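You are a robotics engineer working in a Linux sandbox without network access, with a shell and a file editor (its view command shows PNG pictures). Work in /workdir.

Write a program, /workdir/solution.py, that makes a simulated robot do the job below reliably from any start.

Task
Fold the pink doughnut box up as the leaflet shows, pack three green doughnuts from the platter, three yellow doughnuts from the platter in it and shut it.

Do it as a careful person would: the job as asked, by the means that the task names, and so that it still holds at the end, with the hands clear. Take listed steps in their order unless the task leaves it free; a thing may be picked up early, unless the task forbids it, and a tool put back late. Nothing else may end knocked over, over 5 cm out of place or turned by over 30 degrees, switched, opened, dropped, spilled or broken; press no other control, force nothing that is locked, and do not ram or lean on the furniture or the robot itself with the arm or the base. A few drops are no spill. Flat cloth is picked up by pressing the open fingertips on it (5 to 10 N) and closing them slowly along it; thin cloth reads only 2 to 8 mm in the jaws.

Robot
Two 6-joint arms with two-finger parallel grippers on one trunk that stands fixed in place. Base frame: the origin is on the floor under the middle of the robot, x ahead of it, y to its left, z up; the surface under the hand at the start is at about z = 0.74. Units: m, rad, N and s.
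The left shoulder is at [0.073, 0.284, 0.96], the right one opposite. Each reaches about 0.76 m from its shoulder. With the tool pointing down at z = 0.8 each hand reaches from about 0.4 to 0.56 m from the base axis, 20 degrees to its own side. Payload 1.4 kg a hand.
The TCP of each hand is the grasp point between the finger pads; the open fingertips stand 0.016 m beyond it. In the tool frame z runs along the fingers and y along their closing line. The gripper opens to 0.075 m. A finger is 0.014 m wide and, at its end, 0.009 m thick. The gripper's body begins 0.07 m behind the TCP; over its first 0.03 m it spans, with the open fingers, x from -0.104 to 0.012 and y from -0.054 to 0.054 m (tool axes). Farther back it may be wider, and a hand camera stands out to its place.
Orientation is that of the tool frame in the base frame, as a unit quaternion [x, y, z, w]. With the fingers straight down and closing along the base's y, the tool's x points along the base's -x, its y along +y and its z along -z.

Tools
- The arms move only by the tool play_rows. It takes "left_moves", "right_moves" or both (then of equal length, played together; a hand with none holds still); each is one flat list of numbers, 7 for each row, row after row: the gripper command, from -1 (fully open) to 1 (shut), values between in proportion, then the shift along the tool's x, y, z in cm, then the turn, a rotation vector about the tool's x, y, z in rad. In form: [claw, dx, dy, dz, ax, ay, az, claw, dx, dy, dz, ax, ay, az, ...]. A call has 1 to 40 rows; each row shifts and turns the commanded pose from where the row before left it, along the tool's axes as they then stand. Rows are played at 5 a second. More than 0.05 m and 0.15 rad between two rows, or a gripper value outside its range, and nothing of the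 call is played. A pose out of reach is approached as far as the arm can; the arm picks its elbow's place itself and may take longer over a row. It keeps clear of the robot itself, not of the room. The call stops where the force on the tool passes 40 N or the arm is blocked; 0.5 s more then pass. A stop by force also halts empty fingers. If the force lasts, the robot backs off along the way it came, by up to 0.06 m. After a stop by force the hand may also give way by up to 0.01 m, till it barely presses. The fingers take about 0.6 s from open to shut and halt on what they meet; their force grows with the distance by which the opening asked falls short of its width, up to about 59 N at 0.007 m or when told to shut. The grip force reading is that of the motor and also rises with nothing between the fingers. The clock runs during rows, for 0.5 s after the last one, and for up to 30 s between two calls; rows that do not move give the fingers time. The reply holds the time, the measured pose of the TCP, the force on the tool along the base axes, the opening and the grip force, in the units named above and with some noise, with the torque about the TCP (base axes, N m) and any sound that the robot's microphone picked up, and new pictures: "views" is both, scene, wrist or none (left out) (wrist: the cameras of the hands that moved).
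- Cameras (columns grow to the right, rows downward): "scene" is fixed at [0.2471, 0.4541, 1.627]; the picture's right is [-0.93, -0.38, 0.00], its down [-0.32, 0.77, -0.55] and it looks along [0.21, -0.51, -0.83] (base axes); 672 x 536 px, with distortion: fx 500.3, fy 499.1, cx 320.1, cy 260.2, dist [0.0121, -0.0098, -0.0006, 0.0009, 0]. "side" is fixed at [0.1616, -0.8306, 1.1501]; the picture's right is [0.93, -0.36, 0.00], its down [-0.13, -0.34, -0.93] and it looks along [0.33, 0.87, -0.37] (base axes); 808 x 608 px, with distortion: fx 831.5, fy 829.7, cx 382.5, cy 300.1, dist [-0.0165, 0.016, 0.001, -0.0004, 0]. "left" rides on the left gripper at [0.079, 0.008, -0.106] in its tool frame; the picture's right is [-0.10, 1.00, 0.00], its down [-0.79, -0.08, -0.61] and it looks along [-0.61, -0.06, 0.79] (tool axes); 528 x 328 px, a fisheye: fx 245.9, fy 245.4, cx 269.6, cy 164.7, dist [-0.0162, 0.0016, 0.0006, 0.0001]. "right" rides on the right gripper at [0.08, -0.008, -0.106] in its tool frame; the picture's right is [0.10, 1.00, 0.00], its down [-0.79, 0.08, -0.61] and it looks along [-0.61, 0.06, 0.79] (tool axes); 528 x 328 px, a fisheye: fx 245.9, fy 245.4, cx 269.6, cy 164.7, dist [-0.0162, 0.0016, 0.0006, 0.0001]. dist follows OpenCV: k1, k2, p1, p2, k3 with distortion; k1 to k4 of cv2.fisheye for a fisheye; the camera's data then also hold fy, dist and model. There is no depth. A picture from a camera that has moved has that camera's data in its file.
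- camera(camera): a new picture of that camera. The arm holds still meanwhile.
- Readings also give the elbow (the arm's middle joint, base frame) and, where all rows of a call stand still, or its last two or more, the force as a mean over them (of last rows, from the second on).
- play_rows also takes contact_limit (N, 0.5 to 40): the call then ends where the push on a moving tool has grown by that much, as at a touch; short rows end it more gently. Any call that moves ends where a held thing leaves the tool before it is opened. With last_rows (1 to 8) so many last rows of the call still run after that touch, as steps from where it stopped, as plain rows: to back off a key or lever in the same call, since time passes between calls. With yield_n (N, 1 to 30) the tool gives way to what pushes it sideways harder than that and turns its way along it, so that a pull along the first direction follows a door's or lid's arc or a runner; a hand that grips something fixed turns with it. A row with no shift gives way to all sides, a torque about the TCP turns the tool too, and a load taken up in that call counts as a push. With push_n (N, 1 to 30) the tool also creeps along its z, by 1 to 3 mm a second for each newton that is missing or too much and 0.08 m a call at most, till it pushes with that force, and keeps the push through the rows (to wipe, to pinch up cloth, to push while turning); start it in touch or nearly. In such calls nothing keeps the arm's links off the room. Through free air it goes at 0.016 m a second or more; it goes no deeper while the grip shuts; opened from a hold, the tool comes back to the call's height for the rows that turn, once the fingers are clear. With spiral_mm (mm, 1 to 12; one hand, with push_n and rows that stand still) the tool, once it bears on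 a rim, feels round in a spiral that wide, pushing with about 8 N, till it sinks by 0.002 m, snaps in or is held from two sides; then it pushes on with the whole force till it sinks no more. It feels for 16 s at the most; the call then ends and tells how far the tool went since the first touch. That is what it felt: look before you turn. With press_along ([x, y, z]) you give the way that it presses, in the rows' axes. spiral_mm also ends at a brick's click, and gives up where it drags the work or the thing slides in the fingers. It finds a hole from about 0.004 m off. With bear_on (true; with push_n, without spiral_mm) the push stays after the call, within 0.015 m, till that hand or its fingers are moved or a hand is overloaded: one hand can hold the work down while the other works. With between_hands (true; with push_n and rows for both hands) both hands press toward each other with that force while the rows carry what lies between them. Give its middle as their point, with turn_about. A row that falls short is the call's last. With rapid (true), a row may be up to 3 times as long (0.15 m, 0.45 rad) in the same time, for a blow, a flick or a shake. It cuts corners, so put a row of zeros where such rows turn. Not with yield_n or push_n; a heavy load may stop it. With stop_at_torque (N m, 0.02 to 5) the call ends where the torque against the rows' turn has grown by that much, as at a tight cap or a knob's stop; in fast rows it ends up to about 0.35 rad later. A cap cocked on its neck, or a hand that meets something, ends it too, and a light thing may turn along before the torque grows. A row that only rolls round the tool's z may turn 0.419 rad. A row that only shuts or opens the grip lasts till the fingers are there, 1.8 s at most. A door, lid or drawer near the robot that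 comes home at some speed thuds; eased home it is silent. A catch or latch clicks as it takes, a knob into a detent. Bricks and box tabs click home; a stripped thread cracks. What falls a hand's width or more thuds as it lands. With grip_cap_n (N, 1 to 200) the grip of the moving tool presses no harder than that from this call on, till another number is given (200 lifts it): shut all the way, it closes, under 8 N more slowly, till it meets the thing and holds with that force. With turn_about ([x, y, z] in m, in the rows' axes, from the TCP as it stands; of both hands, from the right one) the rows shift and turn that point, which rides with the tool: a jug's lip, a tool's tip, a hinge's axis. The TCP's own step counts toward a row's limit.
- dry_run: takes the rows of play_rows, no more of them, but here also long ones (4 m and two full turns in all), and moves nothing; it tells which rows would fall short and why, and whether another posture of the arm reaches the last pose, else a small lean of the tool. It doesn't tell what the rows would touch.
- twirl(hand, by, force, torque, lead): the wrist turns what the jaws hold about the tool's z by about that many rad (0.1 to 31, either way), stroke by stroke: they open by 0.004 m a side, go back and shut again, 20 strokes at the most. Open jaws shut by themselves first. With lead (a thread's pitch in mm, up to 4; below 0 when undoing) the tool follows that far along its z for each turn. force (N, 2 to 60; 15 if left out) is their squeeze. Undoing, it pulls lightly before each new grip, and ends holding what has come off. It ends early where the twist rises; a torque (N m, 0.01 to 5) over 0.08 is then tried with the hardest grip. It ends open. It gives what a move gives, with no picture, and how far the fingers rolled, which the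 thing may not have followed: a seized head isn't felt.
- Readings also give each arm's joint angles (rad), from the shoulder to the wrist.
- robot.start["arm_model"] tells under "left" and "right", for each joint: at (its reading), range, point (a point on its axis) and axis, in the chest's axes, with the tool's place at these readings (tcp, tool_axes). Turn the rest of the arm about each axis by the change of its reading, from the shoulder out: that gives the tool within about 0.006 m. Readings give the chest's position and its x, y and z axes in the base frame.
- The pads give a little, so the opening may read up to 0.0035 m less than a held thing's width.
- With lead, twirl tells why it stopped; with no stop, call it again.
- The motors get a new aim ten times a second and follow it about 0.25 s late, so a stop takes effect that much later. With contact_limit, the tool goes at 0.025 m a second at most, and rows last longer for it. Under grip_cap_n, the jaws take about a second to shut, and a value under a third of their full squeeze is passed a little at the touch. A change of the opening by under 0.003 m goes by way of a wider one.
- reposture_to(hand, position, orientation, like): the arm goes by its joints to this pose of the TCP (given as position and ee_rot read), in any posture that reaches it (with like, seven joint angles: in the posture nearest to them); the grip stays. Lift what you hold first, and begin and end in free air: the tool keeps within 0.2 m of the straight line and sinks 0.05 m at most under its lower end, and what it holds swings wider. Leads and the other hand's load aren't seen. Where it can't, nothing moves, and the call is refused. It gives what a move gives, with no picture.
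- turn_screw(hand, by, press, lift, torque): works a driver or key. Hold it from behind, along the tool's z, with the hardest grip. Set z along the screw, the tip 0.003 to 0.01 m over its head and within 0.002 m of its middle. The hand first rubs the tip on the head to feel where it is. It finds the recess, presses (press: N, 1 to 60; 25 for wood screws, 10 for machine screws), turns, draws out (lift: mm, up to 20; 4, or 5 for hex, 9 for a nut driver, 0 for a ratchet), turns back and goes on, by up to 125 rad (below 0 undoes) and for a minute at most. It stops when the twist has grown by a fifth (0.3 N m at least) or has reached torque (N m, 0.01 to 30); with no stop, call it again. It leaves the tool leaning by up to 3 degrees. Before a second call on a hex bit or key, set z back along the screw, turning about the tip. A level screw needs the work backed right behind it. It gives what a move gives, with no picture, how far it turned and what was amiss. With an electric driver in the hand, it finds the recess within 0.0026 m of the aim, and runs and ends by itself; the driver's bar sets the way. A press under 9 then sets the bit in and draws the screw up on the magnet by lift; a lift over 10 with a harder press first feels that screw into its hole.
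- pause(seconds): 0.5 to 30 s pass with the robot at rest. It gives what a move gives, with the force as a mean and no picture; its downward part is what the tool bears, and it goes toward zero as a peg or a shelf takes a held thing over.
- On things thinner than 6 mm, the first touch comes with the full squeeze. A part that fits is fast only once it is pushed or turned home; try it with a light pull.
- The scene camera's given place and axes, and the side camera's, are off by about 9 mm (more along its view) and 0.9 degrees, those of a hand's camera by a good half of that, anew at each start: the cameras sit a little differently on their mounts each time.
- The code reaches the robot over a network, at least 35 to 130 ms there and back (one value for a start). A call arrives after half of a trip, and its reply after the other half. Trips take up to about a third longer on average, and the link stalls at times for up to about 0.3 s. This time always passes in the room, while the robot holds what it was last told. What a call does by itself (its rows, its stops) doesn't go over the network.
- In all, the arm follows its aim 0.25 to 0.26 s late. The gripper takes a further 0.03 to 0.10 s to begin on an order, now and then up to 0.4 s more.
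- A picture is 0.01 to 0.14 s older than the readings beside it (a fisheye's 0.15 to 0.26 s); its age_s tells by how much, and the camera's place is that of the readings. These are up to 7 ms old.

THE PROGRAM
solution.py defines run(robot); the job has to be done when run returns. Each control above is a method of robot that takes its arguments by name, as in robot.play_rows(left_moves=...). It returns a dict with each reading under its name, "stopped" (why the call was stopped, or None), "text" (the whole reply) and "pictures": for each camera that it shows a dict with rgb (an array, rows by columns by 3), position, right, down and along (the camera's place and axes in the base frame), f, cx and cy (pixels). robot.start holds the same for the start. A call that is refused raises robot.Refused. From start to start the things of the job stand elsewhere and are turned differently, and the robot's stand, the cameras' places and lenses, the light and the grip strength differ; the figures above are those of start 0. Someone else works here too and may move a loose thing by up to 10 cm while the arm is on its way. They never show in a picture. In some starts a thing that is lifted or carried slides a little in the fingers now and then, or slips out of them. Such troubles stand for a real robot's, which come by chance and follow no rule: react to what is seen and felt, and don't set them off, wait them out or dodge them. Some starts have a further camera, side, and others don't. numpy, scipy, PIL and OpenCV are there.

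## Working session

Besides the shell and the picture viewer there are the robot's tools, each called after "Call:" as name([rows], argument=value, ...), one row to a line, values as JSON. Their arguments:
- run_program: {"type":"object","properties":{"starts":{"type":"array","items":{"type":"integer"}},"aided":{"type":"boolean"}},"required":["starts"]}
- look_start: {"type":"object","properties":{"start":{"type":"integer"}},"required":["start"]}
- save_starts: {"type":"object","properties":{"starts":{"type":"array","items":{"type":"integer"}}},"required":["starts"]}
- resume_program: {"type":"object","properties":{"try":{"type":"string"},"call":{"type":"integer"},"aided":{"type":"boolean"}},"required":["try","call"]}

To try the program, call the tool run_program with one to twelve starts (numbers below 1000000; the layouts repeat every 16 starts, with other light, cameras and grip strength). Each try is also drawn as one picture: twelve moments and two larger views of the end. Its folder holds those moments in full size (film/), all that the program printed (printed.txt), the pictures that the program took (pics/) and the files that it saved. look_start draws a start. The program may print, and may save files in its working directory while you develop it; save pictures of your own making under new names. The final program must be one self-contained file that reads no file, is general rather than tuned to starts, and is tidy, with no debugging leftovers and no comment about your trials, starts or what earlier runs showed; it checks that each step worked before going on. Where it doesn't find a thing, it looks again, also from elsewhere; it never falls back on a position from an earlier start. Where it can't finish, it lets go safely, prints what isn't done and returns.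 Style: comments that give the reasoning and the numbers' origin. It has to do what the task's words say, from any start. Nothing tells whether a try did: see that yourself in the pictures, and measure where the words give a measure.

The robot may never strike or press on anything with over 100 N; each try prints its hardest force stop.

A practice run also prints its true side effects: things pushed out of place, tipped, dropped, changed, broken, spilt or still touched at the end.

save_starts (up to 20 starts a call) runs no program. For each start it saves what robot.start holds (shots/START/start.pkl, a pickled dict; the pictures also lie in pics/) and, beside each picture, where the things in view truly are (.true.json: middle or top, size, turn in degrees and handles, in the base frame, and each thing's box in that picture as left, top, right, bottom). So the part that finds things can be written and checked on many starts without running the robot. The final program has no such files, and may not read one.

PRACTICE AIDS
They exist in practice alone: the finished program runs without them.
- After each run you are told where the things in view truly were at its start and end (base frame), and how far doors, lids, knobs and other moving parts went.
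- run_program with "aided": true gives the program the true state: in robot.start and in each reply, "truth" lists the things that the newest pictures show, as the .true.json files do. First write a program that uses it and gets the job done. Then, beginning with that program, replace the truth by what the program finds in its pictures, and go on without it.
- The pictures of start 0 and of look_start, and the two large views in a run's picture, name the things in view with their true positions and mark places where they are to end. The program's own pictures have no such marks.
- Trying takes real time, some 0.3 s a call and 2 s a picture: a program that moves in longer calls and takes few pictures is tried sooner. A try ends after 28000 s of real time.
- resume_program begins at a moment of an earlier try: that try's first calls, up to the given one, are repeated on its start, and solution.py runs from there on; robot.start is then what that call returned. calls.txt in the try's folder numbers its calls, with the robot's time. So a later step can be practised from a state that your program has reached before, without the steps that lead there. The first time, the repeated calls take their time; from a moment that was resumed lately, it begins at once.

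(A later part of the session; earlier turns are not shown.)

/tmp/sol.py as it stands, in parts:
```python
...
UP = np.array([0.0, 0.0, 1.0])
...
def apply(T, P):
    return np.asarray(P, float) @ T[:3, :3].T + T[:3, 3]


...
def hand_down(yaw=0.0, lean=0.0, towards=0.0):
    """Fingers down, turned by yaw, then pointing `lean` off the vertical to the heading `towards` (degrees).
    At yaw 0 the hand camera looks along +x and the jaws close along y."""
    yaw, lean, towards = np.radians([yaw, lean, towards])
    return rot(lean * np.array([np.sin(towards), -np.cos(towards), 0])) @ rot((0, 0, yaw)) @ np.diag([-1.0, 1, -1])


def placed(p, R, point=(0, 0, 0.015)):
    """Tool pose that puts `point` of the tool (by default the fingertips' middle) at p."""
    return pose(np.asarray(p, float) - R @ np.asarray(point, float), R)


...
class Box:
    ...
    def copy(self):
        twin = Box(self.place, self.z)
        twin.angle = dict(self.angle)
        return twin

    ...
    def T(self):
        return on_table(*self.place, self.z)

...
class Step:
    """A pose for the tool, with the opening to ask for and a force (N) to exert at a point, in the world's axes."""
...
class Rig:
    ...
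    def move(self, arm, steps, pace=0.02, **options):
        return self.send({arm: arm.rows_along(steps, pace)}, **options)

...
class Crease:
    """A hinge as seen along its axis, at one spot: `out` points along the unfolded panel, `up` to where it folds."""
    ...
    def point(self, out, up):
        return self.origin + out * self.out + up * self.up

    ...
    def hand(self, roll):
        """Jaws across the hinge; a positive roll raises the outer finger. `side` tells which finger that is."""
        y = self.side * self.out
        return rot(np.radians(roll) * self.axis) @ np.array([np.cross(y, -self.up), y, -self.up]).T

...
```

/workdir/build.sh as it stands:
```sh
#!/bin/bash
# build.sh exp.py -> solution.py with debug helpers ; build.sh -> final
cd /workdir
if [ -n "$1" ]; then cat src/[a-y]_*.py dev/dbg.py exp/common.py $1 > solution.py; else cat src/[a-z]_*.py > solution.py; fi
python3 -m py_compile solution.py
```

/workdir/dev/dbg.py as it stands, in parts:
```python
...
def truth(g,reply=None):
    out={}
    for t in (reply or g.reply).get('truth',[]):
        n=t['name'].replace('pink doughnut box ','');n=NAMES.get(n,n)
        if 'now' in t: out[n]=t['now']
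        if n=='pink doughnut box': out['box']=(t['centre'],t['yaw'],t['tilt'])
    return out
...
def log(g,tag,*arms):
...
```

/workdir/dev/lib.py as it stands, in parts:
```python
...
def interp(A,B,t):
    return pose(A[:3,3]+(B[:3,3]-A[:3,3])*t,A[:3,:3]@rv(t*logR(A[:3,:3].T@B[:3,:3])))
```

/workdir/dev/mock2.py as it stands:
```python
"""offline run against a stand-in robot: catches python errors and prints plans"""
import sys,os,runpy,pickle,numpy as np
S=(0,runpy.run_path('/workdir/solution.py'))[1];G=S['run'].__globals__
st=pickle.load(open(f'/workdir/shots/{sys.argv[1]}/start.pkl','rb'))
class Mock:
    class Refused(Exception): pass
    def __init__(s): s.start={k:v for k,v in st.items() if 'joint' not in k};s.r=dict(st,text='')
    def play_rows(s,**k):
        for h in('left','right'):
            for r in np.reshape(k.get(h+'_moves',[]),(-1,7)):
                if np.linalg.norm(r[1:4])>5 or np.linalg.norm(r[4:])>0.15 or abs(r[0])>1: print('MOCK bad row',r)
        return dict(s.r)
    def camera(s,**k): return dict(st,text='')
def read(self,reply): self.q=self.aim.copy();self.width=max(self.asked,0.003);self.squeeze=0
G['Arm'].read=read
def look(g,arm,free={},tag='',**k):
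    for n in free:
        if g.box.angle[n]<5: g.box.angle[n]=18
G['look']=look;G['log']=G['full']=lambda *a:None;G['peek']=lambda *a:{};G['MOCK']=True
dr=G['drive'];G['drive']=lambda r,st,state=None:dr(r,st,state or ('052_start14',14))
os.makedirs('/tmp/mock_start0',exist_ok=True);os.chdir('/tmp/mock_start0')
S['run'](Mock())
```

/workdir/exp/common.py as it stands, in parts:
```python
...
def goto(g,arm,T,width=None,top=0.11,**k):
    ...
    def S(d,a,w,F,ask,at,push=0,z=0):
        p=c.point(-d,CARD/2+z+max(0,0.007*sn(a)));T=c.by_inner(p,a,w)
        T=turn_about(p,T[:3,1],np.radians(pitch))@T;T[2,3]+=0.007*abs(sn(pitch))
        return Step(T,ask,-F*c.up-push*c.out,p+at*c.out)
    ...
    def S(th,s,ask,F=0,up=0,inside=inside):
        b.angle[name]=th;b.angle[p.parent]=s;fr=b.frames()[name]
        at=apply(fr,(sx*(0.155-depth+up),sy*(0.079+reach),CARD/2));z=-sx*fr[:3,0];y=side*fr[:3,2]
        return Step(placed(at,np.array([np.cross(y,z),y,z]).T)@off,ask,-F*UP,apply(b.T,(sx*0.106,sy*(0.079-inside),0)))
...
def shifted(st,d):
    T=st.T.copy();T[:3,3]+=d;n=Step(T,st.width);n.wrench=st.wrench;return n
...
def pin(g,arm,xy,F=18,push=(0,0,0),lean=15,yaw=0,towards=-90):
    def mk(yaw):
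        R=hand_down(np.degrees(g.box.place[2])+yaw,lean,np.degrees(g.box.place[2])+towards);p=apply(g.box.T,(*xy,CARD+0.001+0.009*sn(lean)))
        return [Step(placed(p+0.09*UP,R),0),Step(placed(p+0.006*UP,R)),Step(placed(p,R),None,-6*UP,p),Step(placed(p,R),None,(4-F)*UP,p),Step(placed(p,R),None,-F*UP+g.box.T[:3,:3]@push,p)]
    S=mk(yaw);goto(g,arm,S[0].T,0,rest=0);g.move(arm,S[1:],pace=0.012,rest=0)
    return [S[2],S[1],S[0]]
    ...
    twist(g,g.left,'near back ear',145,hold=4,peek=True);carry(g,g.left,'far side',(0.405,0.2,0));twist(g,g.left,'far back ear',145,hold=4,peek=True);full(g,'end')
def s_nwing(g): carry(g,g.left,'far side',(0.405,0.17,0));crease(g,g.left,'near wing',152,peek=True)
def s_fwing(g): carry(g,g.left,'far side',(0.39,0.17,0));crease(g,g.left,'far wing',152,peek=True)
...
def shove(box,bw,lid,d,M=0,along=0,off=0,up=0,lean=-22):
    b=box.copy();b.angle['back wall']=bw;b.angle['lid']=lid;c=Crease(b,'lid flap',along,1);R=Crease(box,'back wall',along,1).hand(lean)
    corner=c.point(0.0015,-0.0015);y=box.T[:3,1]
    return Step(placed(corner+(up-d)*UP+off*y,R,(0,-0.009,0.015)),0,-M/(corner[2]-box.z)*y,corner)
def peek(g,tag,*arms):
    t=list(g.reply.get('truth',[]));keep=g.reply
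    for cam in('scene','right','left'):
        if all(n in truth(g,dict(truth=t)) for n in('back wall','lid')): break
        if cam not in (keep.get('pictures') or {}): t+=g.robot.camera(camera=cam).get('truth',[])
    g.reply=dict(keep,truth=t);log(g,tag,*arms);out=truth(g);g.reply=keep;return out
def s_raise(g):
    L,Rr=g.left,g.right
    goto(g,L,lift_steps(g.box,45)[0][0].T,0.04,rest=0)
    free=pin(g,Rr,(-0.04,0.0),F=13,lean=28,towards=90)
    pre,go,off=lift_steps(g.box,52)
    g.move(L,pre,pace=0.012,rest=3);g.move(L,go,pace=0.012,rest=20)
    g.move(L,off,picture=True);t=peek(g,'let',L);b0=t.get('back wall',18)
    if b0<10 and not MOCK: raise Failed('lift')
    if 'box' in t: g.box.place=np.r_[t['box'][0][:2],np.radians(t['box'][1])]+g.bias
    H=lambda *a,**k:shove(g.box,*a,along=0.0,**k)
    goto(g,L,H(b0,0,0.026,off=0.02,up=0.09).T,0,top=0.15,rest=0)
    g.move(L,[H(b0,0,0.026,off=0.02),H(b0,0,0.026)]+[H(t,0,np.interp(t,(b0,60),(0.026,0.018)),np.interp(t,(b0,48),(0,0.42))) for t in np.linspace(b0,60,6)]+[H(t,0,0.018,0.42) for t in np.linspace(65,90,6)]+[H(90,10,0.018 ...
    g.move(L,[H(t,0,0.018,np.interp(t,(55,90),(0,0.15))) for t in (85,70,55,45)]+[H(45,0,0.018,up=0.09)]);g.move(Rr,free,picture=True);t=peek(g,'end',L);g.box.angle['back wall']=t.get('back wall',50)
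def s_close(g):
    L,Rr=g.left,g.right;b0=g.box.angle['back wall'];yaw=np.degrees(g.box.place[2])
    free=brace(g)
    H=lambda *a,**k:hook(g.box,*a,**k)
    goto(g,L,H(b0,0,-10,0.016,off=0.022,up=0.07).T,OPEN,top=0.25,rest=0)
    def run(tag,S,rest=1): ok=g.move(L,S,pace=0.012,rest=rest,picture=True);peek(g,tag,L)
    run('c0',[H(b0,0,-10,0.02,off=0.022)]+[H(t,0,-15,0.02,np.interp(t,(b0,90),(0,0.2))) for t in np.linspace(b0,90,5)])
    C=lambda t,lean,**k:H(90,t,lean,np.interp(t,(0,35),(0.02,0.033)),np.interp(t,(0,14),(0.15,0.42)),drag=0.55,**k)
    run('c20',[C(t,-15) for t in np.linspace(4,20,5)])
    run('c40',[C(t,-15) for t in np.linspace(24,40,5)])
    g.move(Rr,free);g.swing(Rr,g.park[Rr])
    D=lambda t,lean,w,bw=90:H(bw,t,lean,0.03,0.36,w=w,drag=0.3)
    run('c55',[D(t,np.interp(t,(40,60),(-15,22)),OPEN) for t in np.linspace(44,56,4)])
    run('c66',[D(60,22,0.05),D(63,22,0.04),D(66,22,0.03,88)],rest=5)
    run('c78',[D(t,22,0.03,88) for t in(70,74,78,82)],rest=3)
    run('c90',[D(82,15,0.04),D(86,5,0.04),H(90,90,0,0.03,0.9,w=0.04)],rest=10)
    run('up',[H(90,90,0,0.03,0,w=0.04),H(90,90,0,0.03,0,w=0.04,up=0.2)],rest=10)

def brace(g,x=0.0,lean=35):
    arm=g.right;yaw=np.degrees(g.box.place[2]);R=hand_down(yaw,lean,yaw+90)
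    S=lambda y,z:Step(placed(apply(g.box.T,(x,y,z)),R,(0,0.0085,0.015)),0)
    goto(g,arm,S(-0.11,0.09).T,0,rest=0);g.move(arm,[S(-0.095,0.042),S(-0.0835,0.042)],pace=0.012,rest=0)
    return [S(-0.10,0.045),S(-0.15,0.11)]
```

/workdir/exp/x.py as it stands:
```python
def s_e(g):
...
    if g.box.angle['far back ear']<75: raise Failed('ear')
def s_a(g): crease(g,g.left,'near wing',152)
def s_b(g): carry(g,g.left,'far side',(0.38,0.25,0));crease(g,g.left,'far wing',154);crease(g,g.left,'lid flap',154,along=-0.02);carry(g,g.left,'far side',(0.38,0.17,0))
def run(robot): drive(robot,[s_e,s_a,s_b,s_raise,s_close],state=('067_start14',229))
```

Call:
resume_program(try="067_start14", call=229, aided=true)

```text
start 14: the program ran to its end; ended at 1020 s after 120 calls; force stops 0; side effects: none; picture: runs/074_start14/film.png
truly, at the start (base frame, m): pink doughnut box middle [0.449, 0.243, 0.741], turned -5.0 degrees; green doughnut middle [0.445, -0.131, 0.755], turned -69.0 degrees; pink doughnut box inside top [0.449, 0.245, 0.743], turned -5.0 degrees; green doughnut middle [0.385, -0.039, 0.755], turned 78.0 degrees; green doughnut middle [0.537, -0.07, 0.755], turned 2.0 degrees; yellow doughnut middle [0.522, -0.147, 0.755], turned 73.0 degrees; yellow doughnut middle [0.369, -0.115, 0.755], turned 149.0 degrees; yellow doughnut middle [0.461, -0.055, 0.755], turned -140.0 degrees; pink doughnut box left front ear middle [0.307, 0.148, 0.741], turned to -0.0 degrees (shut 90.0, open 0.0); pink doughnut box left side middle [0.316, 0.255, 0.741], turned to 0.0 degrees (shut 90.0, open 0.0); pink doughnut box front wall middle [0.44, 0.138, 0.741], turned to -0.0 degrees (shut 90.0, open 0.0); pink doughnut box wall top middle [0.437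, 0.11, 0.741], turned to -0.0 degrees (shut 90.0, open 0.0); pink doughnut box inner wall middle [0.435, 0.083, 0.741], turned to -0.0 degrees (shut 90.0, open 0.0); platter middle [0.453, -0.093, 0.746], turned -102.0 degrees; pink doughnut box left back ear middle [0.326, 0.361, 0.741], turned to 0.0 degrees (shut 90.0, open 0.0); pink doughnut box back wall middle [0.459, 0.349, 0.741], turned to -0.0 degrees (shut 90.0, open 0.0)
truly, at the end (base frame, m): pink doughnut box middle [0.377, 0.178, 0.741], turned 1.0 degrees; green doughnut middle [0.445, -0.131, 0.755], turned -69.0 degrees; pink doughnut box inside top [0.377, 0.18, 0.743], turned 1.0 degrees; green doughnut middle [0.385, -0.039, 0.755], turned 78.0 degrees; green doughnut middle [0.537, -0.07, 0.755], turned 2.0 degrees; yellow doughnut middle [0.522, -0.147, 0.755], turned 73.0 degrees; yellow doughnut middle [0.369, -0.115, 0.755], turned 149.0 degrees; yellow doughnut middle [0.461, -0.055, 0.755], turned -140.0 degrees; pink doughnut box wall top middle [0.378, 0.099, 0.791], turned to 80.5 degrees (shut 90.0, open 0.0); pink doughnut box lid flap middle [0.374, 0.329, 0.923], turned to 91.8 degrees (shut 90.0, open 0.0); pink doughnut box inner wall middle [0.378, 0.103, 0.768], turned to 98.5 degrees (shut 90.0, open 0.0); pink doughnut box front wall middle [0.378, 0.096, 0.766], turned to 89.5 degrees (shut 90.0, open 0.0); pink doughnut box lid middle [0.374, 0.323, 0.845], turned to 30.7 degrees (shut 90.0, open 0.0); pink doughnut box left lid wing middle [0.268, 0.304, 0.854], turned to 83.3 degrees (shut 90.0, open 0.0); pink doughnut box right lid wing middle [0.481, 0.308, 0.854], turned to 84.1 degrees (shut 90.0, open 0.0); pink doughnut box left side middle [0.267, 0.176,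 0.766], turned to 88.7 degrees (shut 90.0, open 0.0)
truly, parts that move: pink doughnut box left front ear turns from 90 (shut) to 0 (open) degrees: -0 at the start, -0 to 89.9 on the way, 89.9 at the end; pink doughnut box left side turns from 90 (shut) to 0 (open) degrees: 0 at the start, 0 to 89.5 on the way, 88.7 at the end; pink doughnut box front wall turns from 90 (shut) to 0 (open) degrees: -0 at the start, -0 to 89.6 on the way, 89.5 at the end; pink doughnut box wall top turns from 90 (shut) to 0 (open) degrees: -0 at the start, -0 to 80.5 on the way, 80.5 at the end; pink doughnut box inner wall turns from 90 (shut) to 0 (open) degrees: -0 at the start, -0 to 100.3 on the way, 98.5 at the end; pink doughnut box left back ear turns from 90 (shut) to 0 (open) degrees: 0 at the start, 0 to 90 on the way, 85 at the end; pink doughnut box back wall turns from 90 (shut) to 0 (open) degrees: -0 at the start, -0.3 to 90.5 on the way, 42.6 at the end; pink doughnut box lid flap turns from 90 (shut) to 0 (open) degrees: 0 at the start, 0 to 153.9 on the way, 91.8 at the end
state ([0.458, 0.167, 0.742], 20.0, 0) {'fw': 90, 'wt': 79, 'iw': 100, 'fs': 90, 'ffe': 90, 'fbe': 61, 'ns': 89, 'nfe': 90, 'nbe': 82}
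carry [-1,-3,-2] 
twist fbe -1 l88 m0.5 e[3,0,3] [w2 g51 F9] top140.5 y1  => 82.2 moved [-1,-3,7]
saved 246 
pinch nw -1 m0.4 e5 [w55 g9 F15] [w0 g0 F10]  => 0.2
pinch nw -1 m0.4 e6 [w54 g12 F14] [w14 g0 F10]  => 18.4
fold nw -1 m0.1 d80 18>152 [w2 g11 F3]  => 89.7
saved 265 
carry [-11,-4,2] 
pinch fw 1 m0.3 e-4 [w69 g7 F17] [w1 g0 F8]  => 13.9
pinch fw 1 m0.3 e-3 [w67 g10 F17] [w44 g6 F11]  => 19.2
fold fw -1 m0.4 d0 19>154 [w2 g8 F2]  => 91.7
pinch lf 1 m0.6 e1 [w61 g6 F17] [w4 g0 F6]  => 14.4
pinch lf 1 m0.6 e0 [w60 g10 F18] [w39 g7 F10]  => 18.6
fold lf 1 m0.4 d0 19>154 [w3 g6 F2]  => 91.5
carry [-5,6,9] 
saved 307 
313 let l[30,234,157] e[0,-1,1] r[0,0,0] F[0,1,-3] R1 w40.0 g0 box[1,11,1]y-1t0 lf=87 bw=16
316 r90 l[-1,62,181] e[-1,-3,-1] r[-1,0,0] F[0,2,0] R3 w0.0 g40 r[-49,-5,8] e[-3,0,0] r[0,0,0] F[0,0,14] R15 w0.0 g40 box[-5,6,1]y1t0 lid=12 nbe=90 bw=90
320 end l[-3,231,206] e[-1,-1,-1] r[0,1,0] F[0,0,-1] R2 w0.0 g40 box[-5,6,1]y1t0 nbe=85 lid=0
saved 320 
326 c0 l[1,46,215] e[1,0,20] r[0,-2,0] F[-1,3,6] R10 w74.4 g0 box[-5,2,1]y1t0 lf=102 lid=10 fw=88 nw=90
329 c20 l[0,-11,189] e[0,-14,9] r[-4,0,0] F[1,2,10] R7 w74.0 g0 box[-6,3,1]y1t0 lf=93 lid=64
332 c40 l[1,-21,182] e[1,10,27] r[1,-2,1] F[0,8,20] R20 w74.4 g0 box[-6,2,1]y1t0
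337 c55 l[-1,-34,153] e[-1,23,40] r[6,-2,-3] F[2,1,21] R18 w74.8 g2 box[-6,2,1]y1t0 lf=99 lid=61 fw=86 nw=84
340 c66 l[0,-11,156] e[0,30,54] r[8,-2,-5] F[2,-2,25] R22 w30.8 g4 box[-6,3,1]y1t0 lf=108
343 c78 l[-3,-10,148] e[-3,42,80] r[12,-1,-7] F[2,-4,33] R33 w31.5 g8 box[-6,3,1]y1t0 lf=114 fw=84
  TXT 344 heard: click, click
346 c90 l[-8,-58,54] e[-8,5,1] r[0,1,-1] F[-1,1,7] R8 w40.3 g0 box[-4,1,9]y2t5 wt=80 iw=98 bw=43
349 up l[-5,-58,247] e[-3,3,0] r[0,0,0] F[0,0,-1] R3 w40.4 g0 box[-4,-3,1]y2t0 lf=92 lid=31
saved 349
```

```bash
cd /workdir
python3 - <<'E'
s=open('exp/common.py').read()
a=s.index("def s_close(g):");b=s.index("def brace(g")
s=s[:a]+'''def onlid(box,bw,lid,d,M=0,drag=0,up=0,lean=-22,along=0):
    b=box.copy();b.angle['back wall']=bw;b.angle['lid']=lid;c=Crease(b,'lid flap',along,1);R=Crease(box,'back wall',along,1).hand(lean)
    p=c.point(-d,-0.0015);e=np.interp(bw+lid-90,(90+lean-5,90+lean+5),(-0.008,0.008))
    return Step(placed(p+up*UP,R,(0,e,0.0155)),0,M/(0.152-d)*(c.up-drag*c.out),p)
def s_close(g):
    L,Rr=g.left,g.right;b0=g.box.angle['back wall'];yaw=np.degrees(g.box.place[2])
    free=brace(g)
    H=lambda *a,**k:shove(g.box,*a,**k)
    goto(g,L,H(b0-5,0,0.03,off=0.02,up=0.1).T,0,top=0.25,rest=0)
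    def run(tag,S,rest=1,arm=L): ok=g.move(arm,S,pace=0.012,rest=rest,picture=True);peek(g,tag,arm)
    run('c0',[H(b0-5,0,0.03,off=0.02)]+[H(t,0,0.022,np.interp(t,(b0,90),(0,0.2))) for t in np.linspace(b0,90,5)])
    C=lambda t,M=0.42,drag=0.5,**k:onlid(g.box,90,t,np.interp(t,(0,35),(0.022,0.036)),np.interp(t,(0,14),(0.15,M)),drag,**k)
    run('c20',[C(t) for t in np.linspace(4,20,5)])
    run('c40',[C(t) for t in np.linspace(24,40,5)])
    run('c55',[C(t,drag=0) for t in np.linspace(44,56,4)])
    run('c68',[C(t,drag=0) for t in np.linspace(60,68,3)],rest=10)
    R=hand_down(yaw,45,yaw+90);S=lambda y,z,F=0:Step(placed(apply(g.box.T,(0,y,z)),R,(0,0.0085,0.015)),0,F*g.box.T[:3,1])
    run('tuck',[S(-0.095,0.045),S(-0.095,0.08),S(-0.075,0.078),S(-0.064,0.076,2)],arm=Rr,rest=3)
    run('c80',[C(t,drag=0) for t in(72,76,80)],rest=3)
    g.move(Rr,[S(-0.09,0.08),S(-0.16,0.12)],rest=0)
    run('c90',[C(85,drag=0),C(90,0.5,drag=0),C(90,1.1,drag=0)],rest=10)
    run('up',[C(90,0),C(90,0,up=0.1),shifted(C(90,0,up=0.17),np.array([0,0.12,0]))],rest=10)
'''+s[b:]
s=s.replace("t.get('back wall',50)","t.get('back wall',44)")
open('exp/common.py','w').write(s)
E
./build.sh exp/x.py; python3 dev/mock2.py 14 | tail -3
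```

```text
saved 260 
saved 271 
saved 284 
```

Call:
resume_program(try="067_start14", call=229, aided=true)

```text
start 14: the program ran to its end; ended at 1022 s after 110 calls; force stops 0; side effects: none; picture: runs/075_start14/film.png
truly, at the start (base frame, m): pink doughnut box middle [0.449, 0.243, 0.741], turned -5.0 degrees; green doughnut middle [0.445, -0.131, 0.755], turned -69.0 degrees; pink doughnut box inside top [0.449, 0.245, 0.743], turned -5.0 degrees; green doughnut middle [0.385, -0.039, 0.755], turned 78.0 degrees; green doughnut middle [0.537, -0.07, 0.755], turned 2.0 degrees; yellow doughnut middle [0.522, -0.147, 0.755], turned 73.0 degrees; yellow doughnut middle [0.369, -0.115, 0.755], turned 149.0 degrees; yellow doughnut middle [0.461, -0.055, 0.755], turned -140.0 degrees; pink doughnut box left front ear middle [0.307, 0.148, 0.741], turned to -0.0 degrees (shut 90.0, open 0.0); pink doughnut box left side middle [0.316, 0.255, 0.741], turned to 0.0 degrees (shut 90.0, open 0.0); pink doughnut box front wall middle [0.44, 0.138, 0.741], turned to -0.0 degrees (shut 90.0, open 0.0); pink doughnut box wall top middle [0.437, 0.11, 0.741], turned to -0.0 degrees (shut 90.0, open 0.0); pink doughnut box inner wall middle [0.435, 0.083, 0.741], turned to -0.0 degrees (shut 90.0, open 0.0); platter middle [0.453, -0.093, 0.746], turned -102.0 degrees; pink doughnut box left back ear middle [0.326, 0.361, 0.741], turned to 0.0 degrees (shut 90.0, open 0.0); pink doughnut box back wall middle [0.459, 0.349, 0.741], turned to -0.0 degrees (shut 90.0, open 0.0)
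truly, at the end (base frame, m): pink doughnut box middle [0.375, 0.165, 0.741], turned -1.0 degrees; green doughnut middle [0.445, -0.131, 0.755], turned -69.0 degrees; pink doughnut box inside top [0.375, 0.167, 0.743], turned -1.0 degrees; green doughnut middle [0.385, -0.039, 0.755], turned 78.0 degrees; green doughnut middle [0.537, -0.07, 0.755], turned 2.0 degrees; yellow doughnut middle [0.522, -0.147, 0.755], turned 73.0 degrees; yellow doughnut middle [0.369, -0.115, 0.755], turned 149.0 degrees; yellow doughnut middle [0.461, -0.055, 0.755], turned -140.0 degrees; pink doughnut box lid flap middle [0.376, 0.216, 0.921], turned to 91.6 degrees (shut 90.0, open 0.0); pink doughnut box wall top middle [0.374, 0.087, 0.791], turned to 79.6 degrees (shut 90.0, open 0.0); pink doughnut box front wall middle [0.374, 0.083, 0.766], turned to 89.5 degrees (shut 90.0, open 0.0); pink doughnut box inner wall middle [0.374, 0.091, 0.768], turned to 99.4 degrees (shut 90.0, open 0.0); pink doughnut box lid middle [0.376, 0.256, 0.854], turned to 54.0 degrees (shut 90.0, open 0.0); pink doughnut box left lid wing middle [0.271, 0.238, 0.852], turned to 89.5 degrees (shut 90.0, open 0.0); pink doughnut box right lid wing middle [0.481, 0.236, 0.852], turned to 87.9 degrees (shut 90.0, open 0.0); platter middle [0.453, -0.093, 0.746], turned -102.0 degrees
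truly, parts that move: pink doughnut box left front ear turns from 90 (shut) to 0 (open) degrees: -0 at the start, -0 to 89.6 on the way, 89.6 at the end; pink doughnut box left side turns from 90 (shut) to 0 (open) degrees: 0 at the start, 0 to 89.4 on the way, 88.8 at the end; pink doughnut box front wall turns from 90 (shut) to 0 (open) degrees: -0 at the start, -0 to 89.5 on the way, 89.5 at the end; pink doughnut box wall top turns from 90 (shut) to 0 (open) degrees: -0 at the start, -0 to 79.6 on the way, 79.6 at the end; pink doughnut box inner wall turns from 90 (shut) to 0 (open) degrees: -0 at the start, -0 to 100.3 on the way, 99.4 at the end; pink doughnut box left back ear turns from 90 (shut) to 0 (open) degrees: 0 at the start, 0 to 90 on the way, 84.9 at the end; pink doughnut box back wall turns from 90 (shut) to 0 (open) degrees: -0 at the start, -0.3 to 90.5 on the way, 90.5 at the end; pink doughnut box lid flap turns from 90 (shut) to 0 (open) degrees: 0 at the start, 0 to 154 on the way, 91.6 at the end
state ([0.458, 0.167, 0.742], 20.0, 0) {'fw': 90, 'wt': 79, 'iw': 100, 'fs': 90, 'ffe': 90, 'fbe': 61, 'ns': 89, 'nfe': 90, 'nbe': 82}
carry [-1,-3,1] 
twist fbe -1 l88 m0.5 e[1,0,2] [w2 g51 F9] top139.7 y2  => 81.7 moved [0,-4,21]
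saved 246 
pinch nw -1 m0.4 e6 [w55 g9 F15] [w32 g14 F13]  => 18.2
fold nw -1 m0.1 d80 18>152 [w2 g17 F2]  => 90.0
saved 258 
carry [-12,-2,6] 
pinch fw 1 m0.3 e-2 [w67 g9 F18] [w0 g0 F11]  => 0.6
pinch fw -1 m0.3 e-2 [w66 g10 F18] [w0 g0 F9]  => 13.7
pinch fw -1 m0.3 e-1 [w62 g7 F18] [w38 g7 F11]  => 17.6
fold fw -1 m0.4 d0 18>154 [w2 g19 F2]  => 91.8
pinch lf 1 m0.5 e1 [w61 g10 F17] [w14 g0 F8]  => 14.6
pinch lf 1 m0.5 e-0 [w60 g12 F17] [w35 g7 F10]  => 18.2
fold lf 1 m0.4 d0 18>154 [w2 g12 F2]  => 91.5
carry [-6,7,3] 
saved 307 
313 let l[30,234,157] e[0,-1,1] r[0,0,0] F[0,1,-2] R1 w39.8 g0 box[2,11,1]y-0t0 lf=87 bw=16
316 r90 l[-1,61,181] e[-1,-3,0] r[-1,0,0] F[0,1,0] R4 w0.0 g39 r[-49,-4,9] e[-2,1,1] r[0,0,0] F[0,-1,14] R16 w0.0 g40 box[-5,5,1]y1t0 lid=12 nbe=90 bw=90
320 end l[-2,231,207] e[0,-1,0] r[0,1,0] F[0,0,-1] R2 w0.0 g39 box[-5,5,1]y1t0 nbe=85 lid=0
saved 320 
326 c0 l[-1,90,179] e[-1,-1,0] r[0,0,0] F[0,1,0] R3 w0.0 g39 box[-5,4,2]y1t0 lid=5 fw=88 nw=90
329 c20 l[-1,43,166] e[-1,-5,2] r[-1,0,0] F[0,2,4] R4 w0.0 g39 box[-5,3,1]y1t0 lid=20
330 c40 l[0,11,135] e[0,-4,-4] r[-1,1,0] F[0,1,6] R2 w0.0 g40 box[-5,3,1]y1t0 lid=41
331 c55 l[-1,-11,110] e[-1,-4,-5] r[-1,0,0] F[0,1,4] R2 w0.0 g39 box[-5,3,1]y1t0 lid=58
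332 c68 l[-1,-23,89] e[-1,3,-8] r[1,0,0] F[1,2,4] R3 w0.0 g40 box[-5,3,2]y1t0 lid=70
333 tuck r[0,-68,70] e[0,2,0] r[0,0,0] F[0,-2,1] R5 w0.0 g39 box[-6,5,1]y-0t0 lf=108 lid=72
334 c80 l[-2,-32,76] e[-2,8,0] r[2,0,0] F[0,4,8] R7 w0.0 g39 box[-6,2,1]y1t0 lf=115 lid=78
336 c90 l[-2,-37,51] e[-2,5,-6] r[2,0,0] F[0,1,10] R10 w0.0 g39 box[-7,-1,1]y-0t0 lid=92 lf=92
339 up l[-2,79,226] e[0,1,-1] r[0,0,0] F[0,0,0] R3 w0.0 g39 box[-6,-17,1]y-0t0 lid=54
saved 339
```

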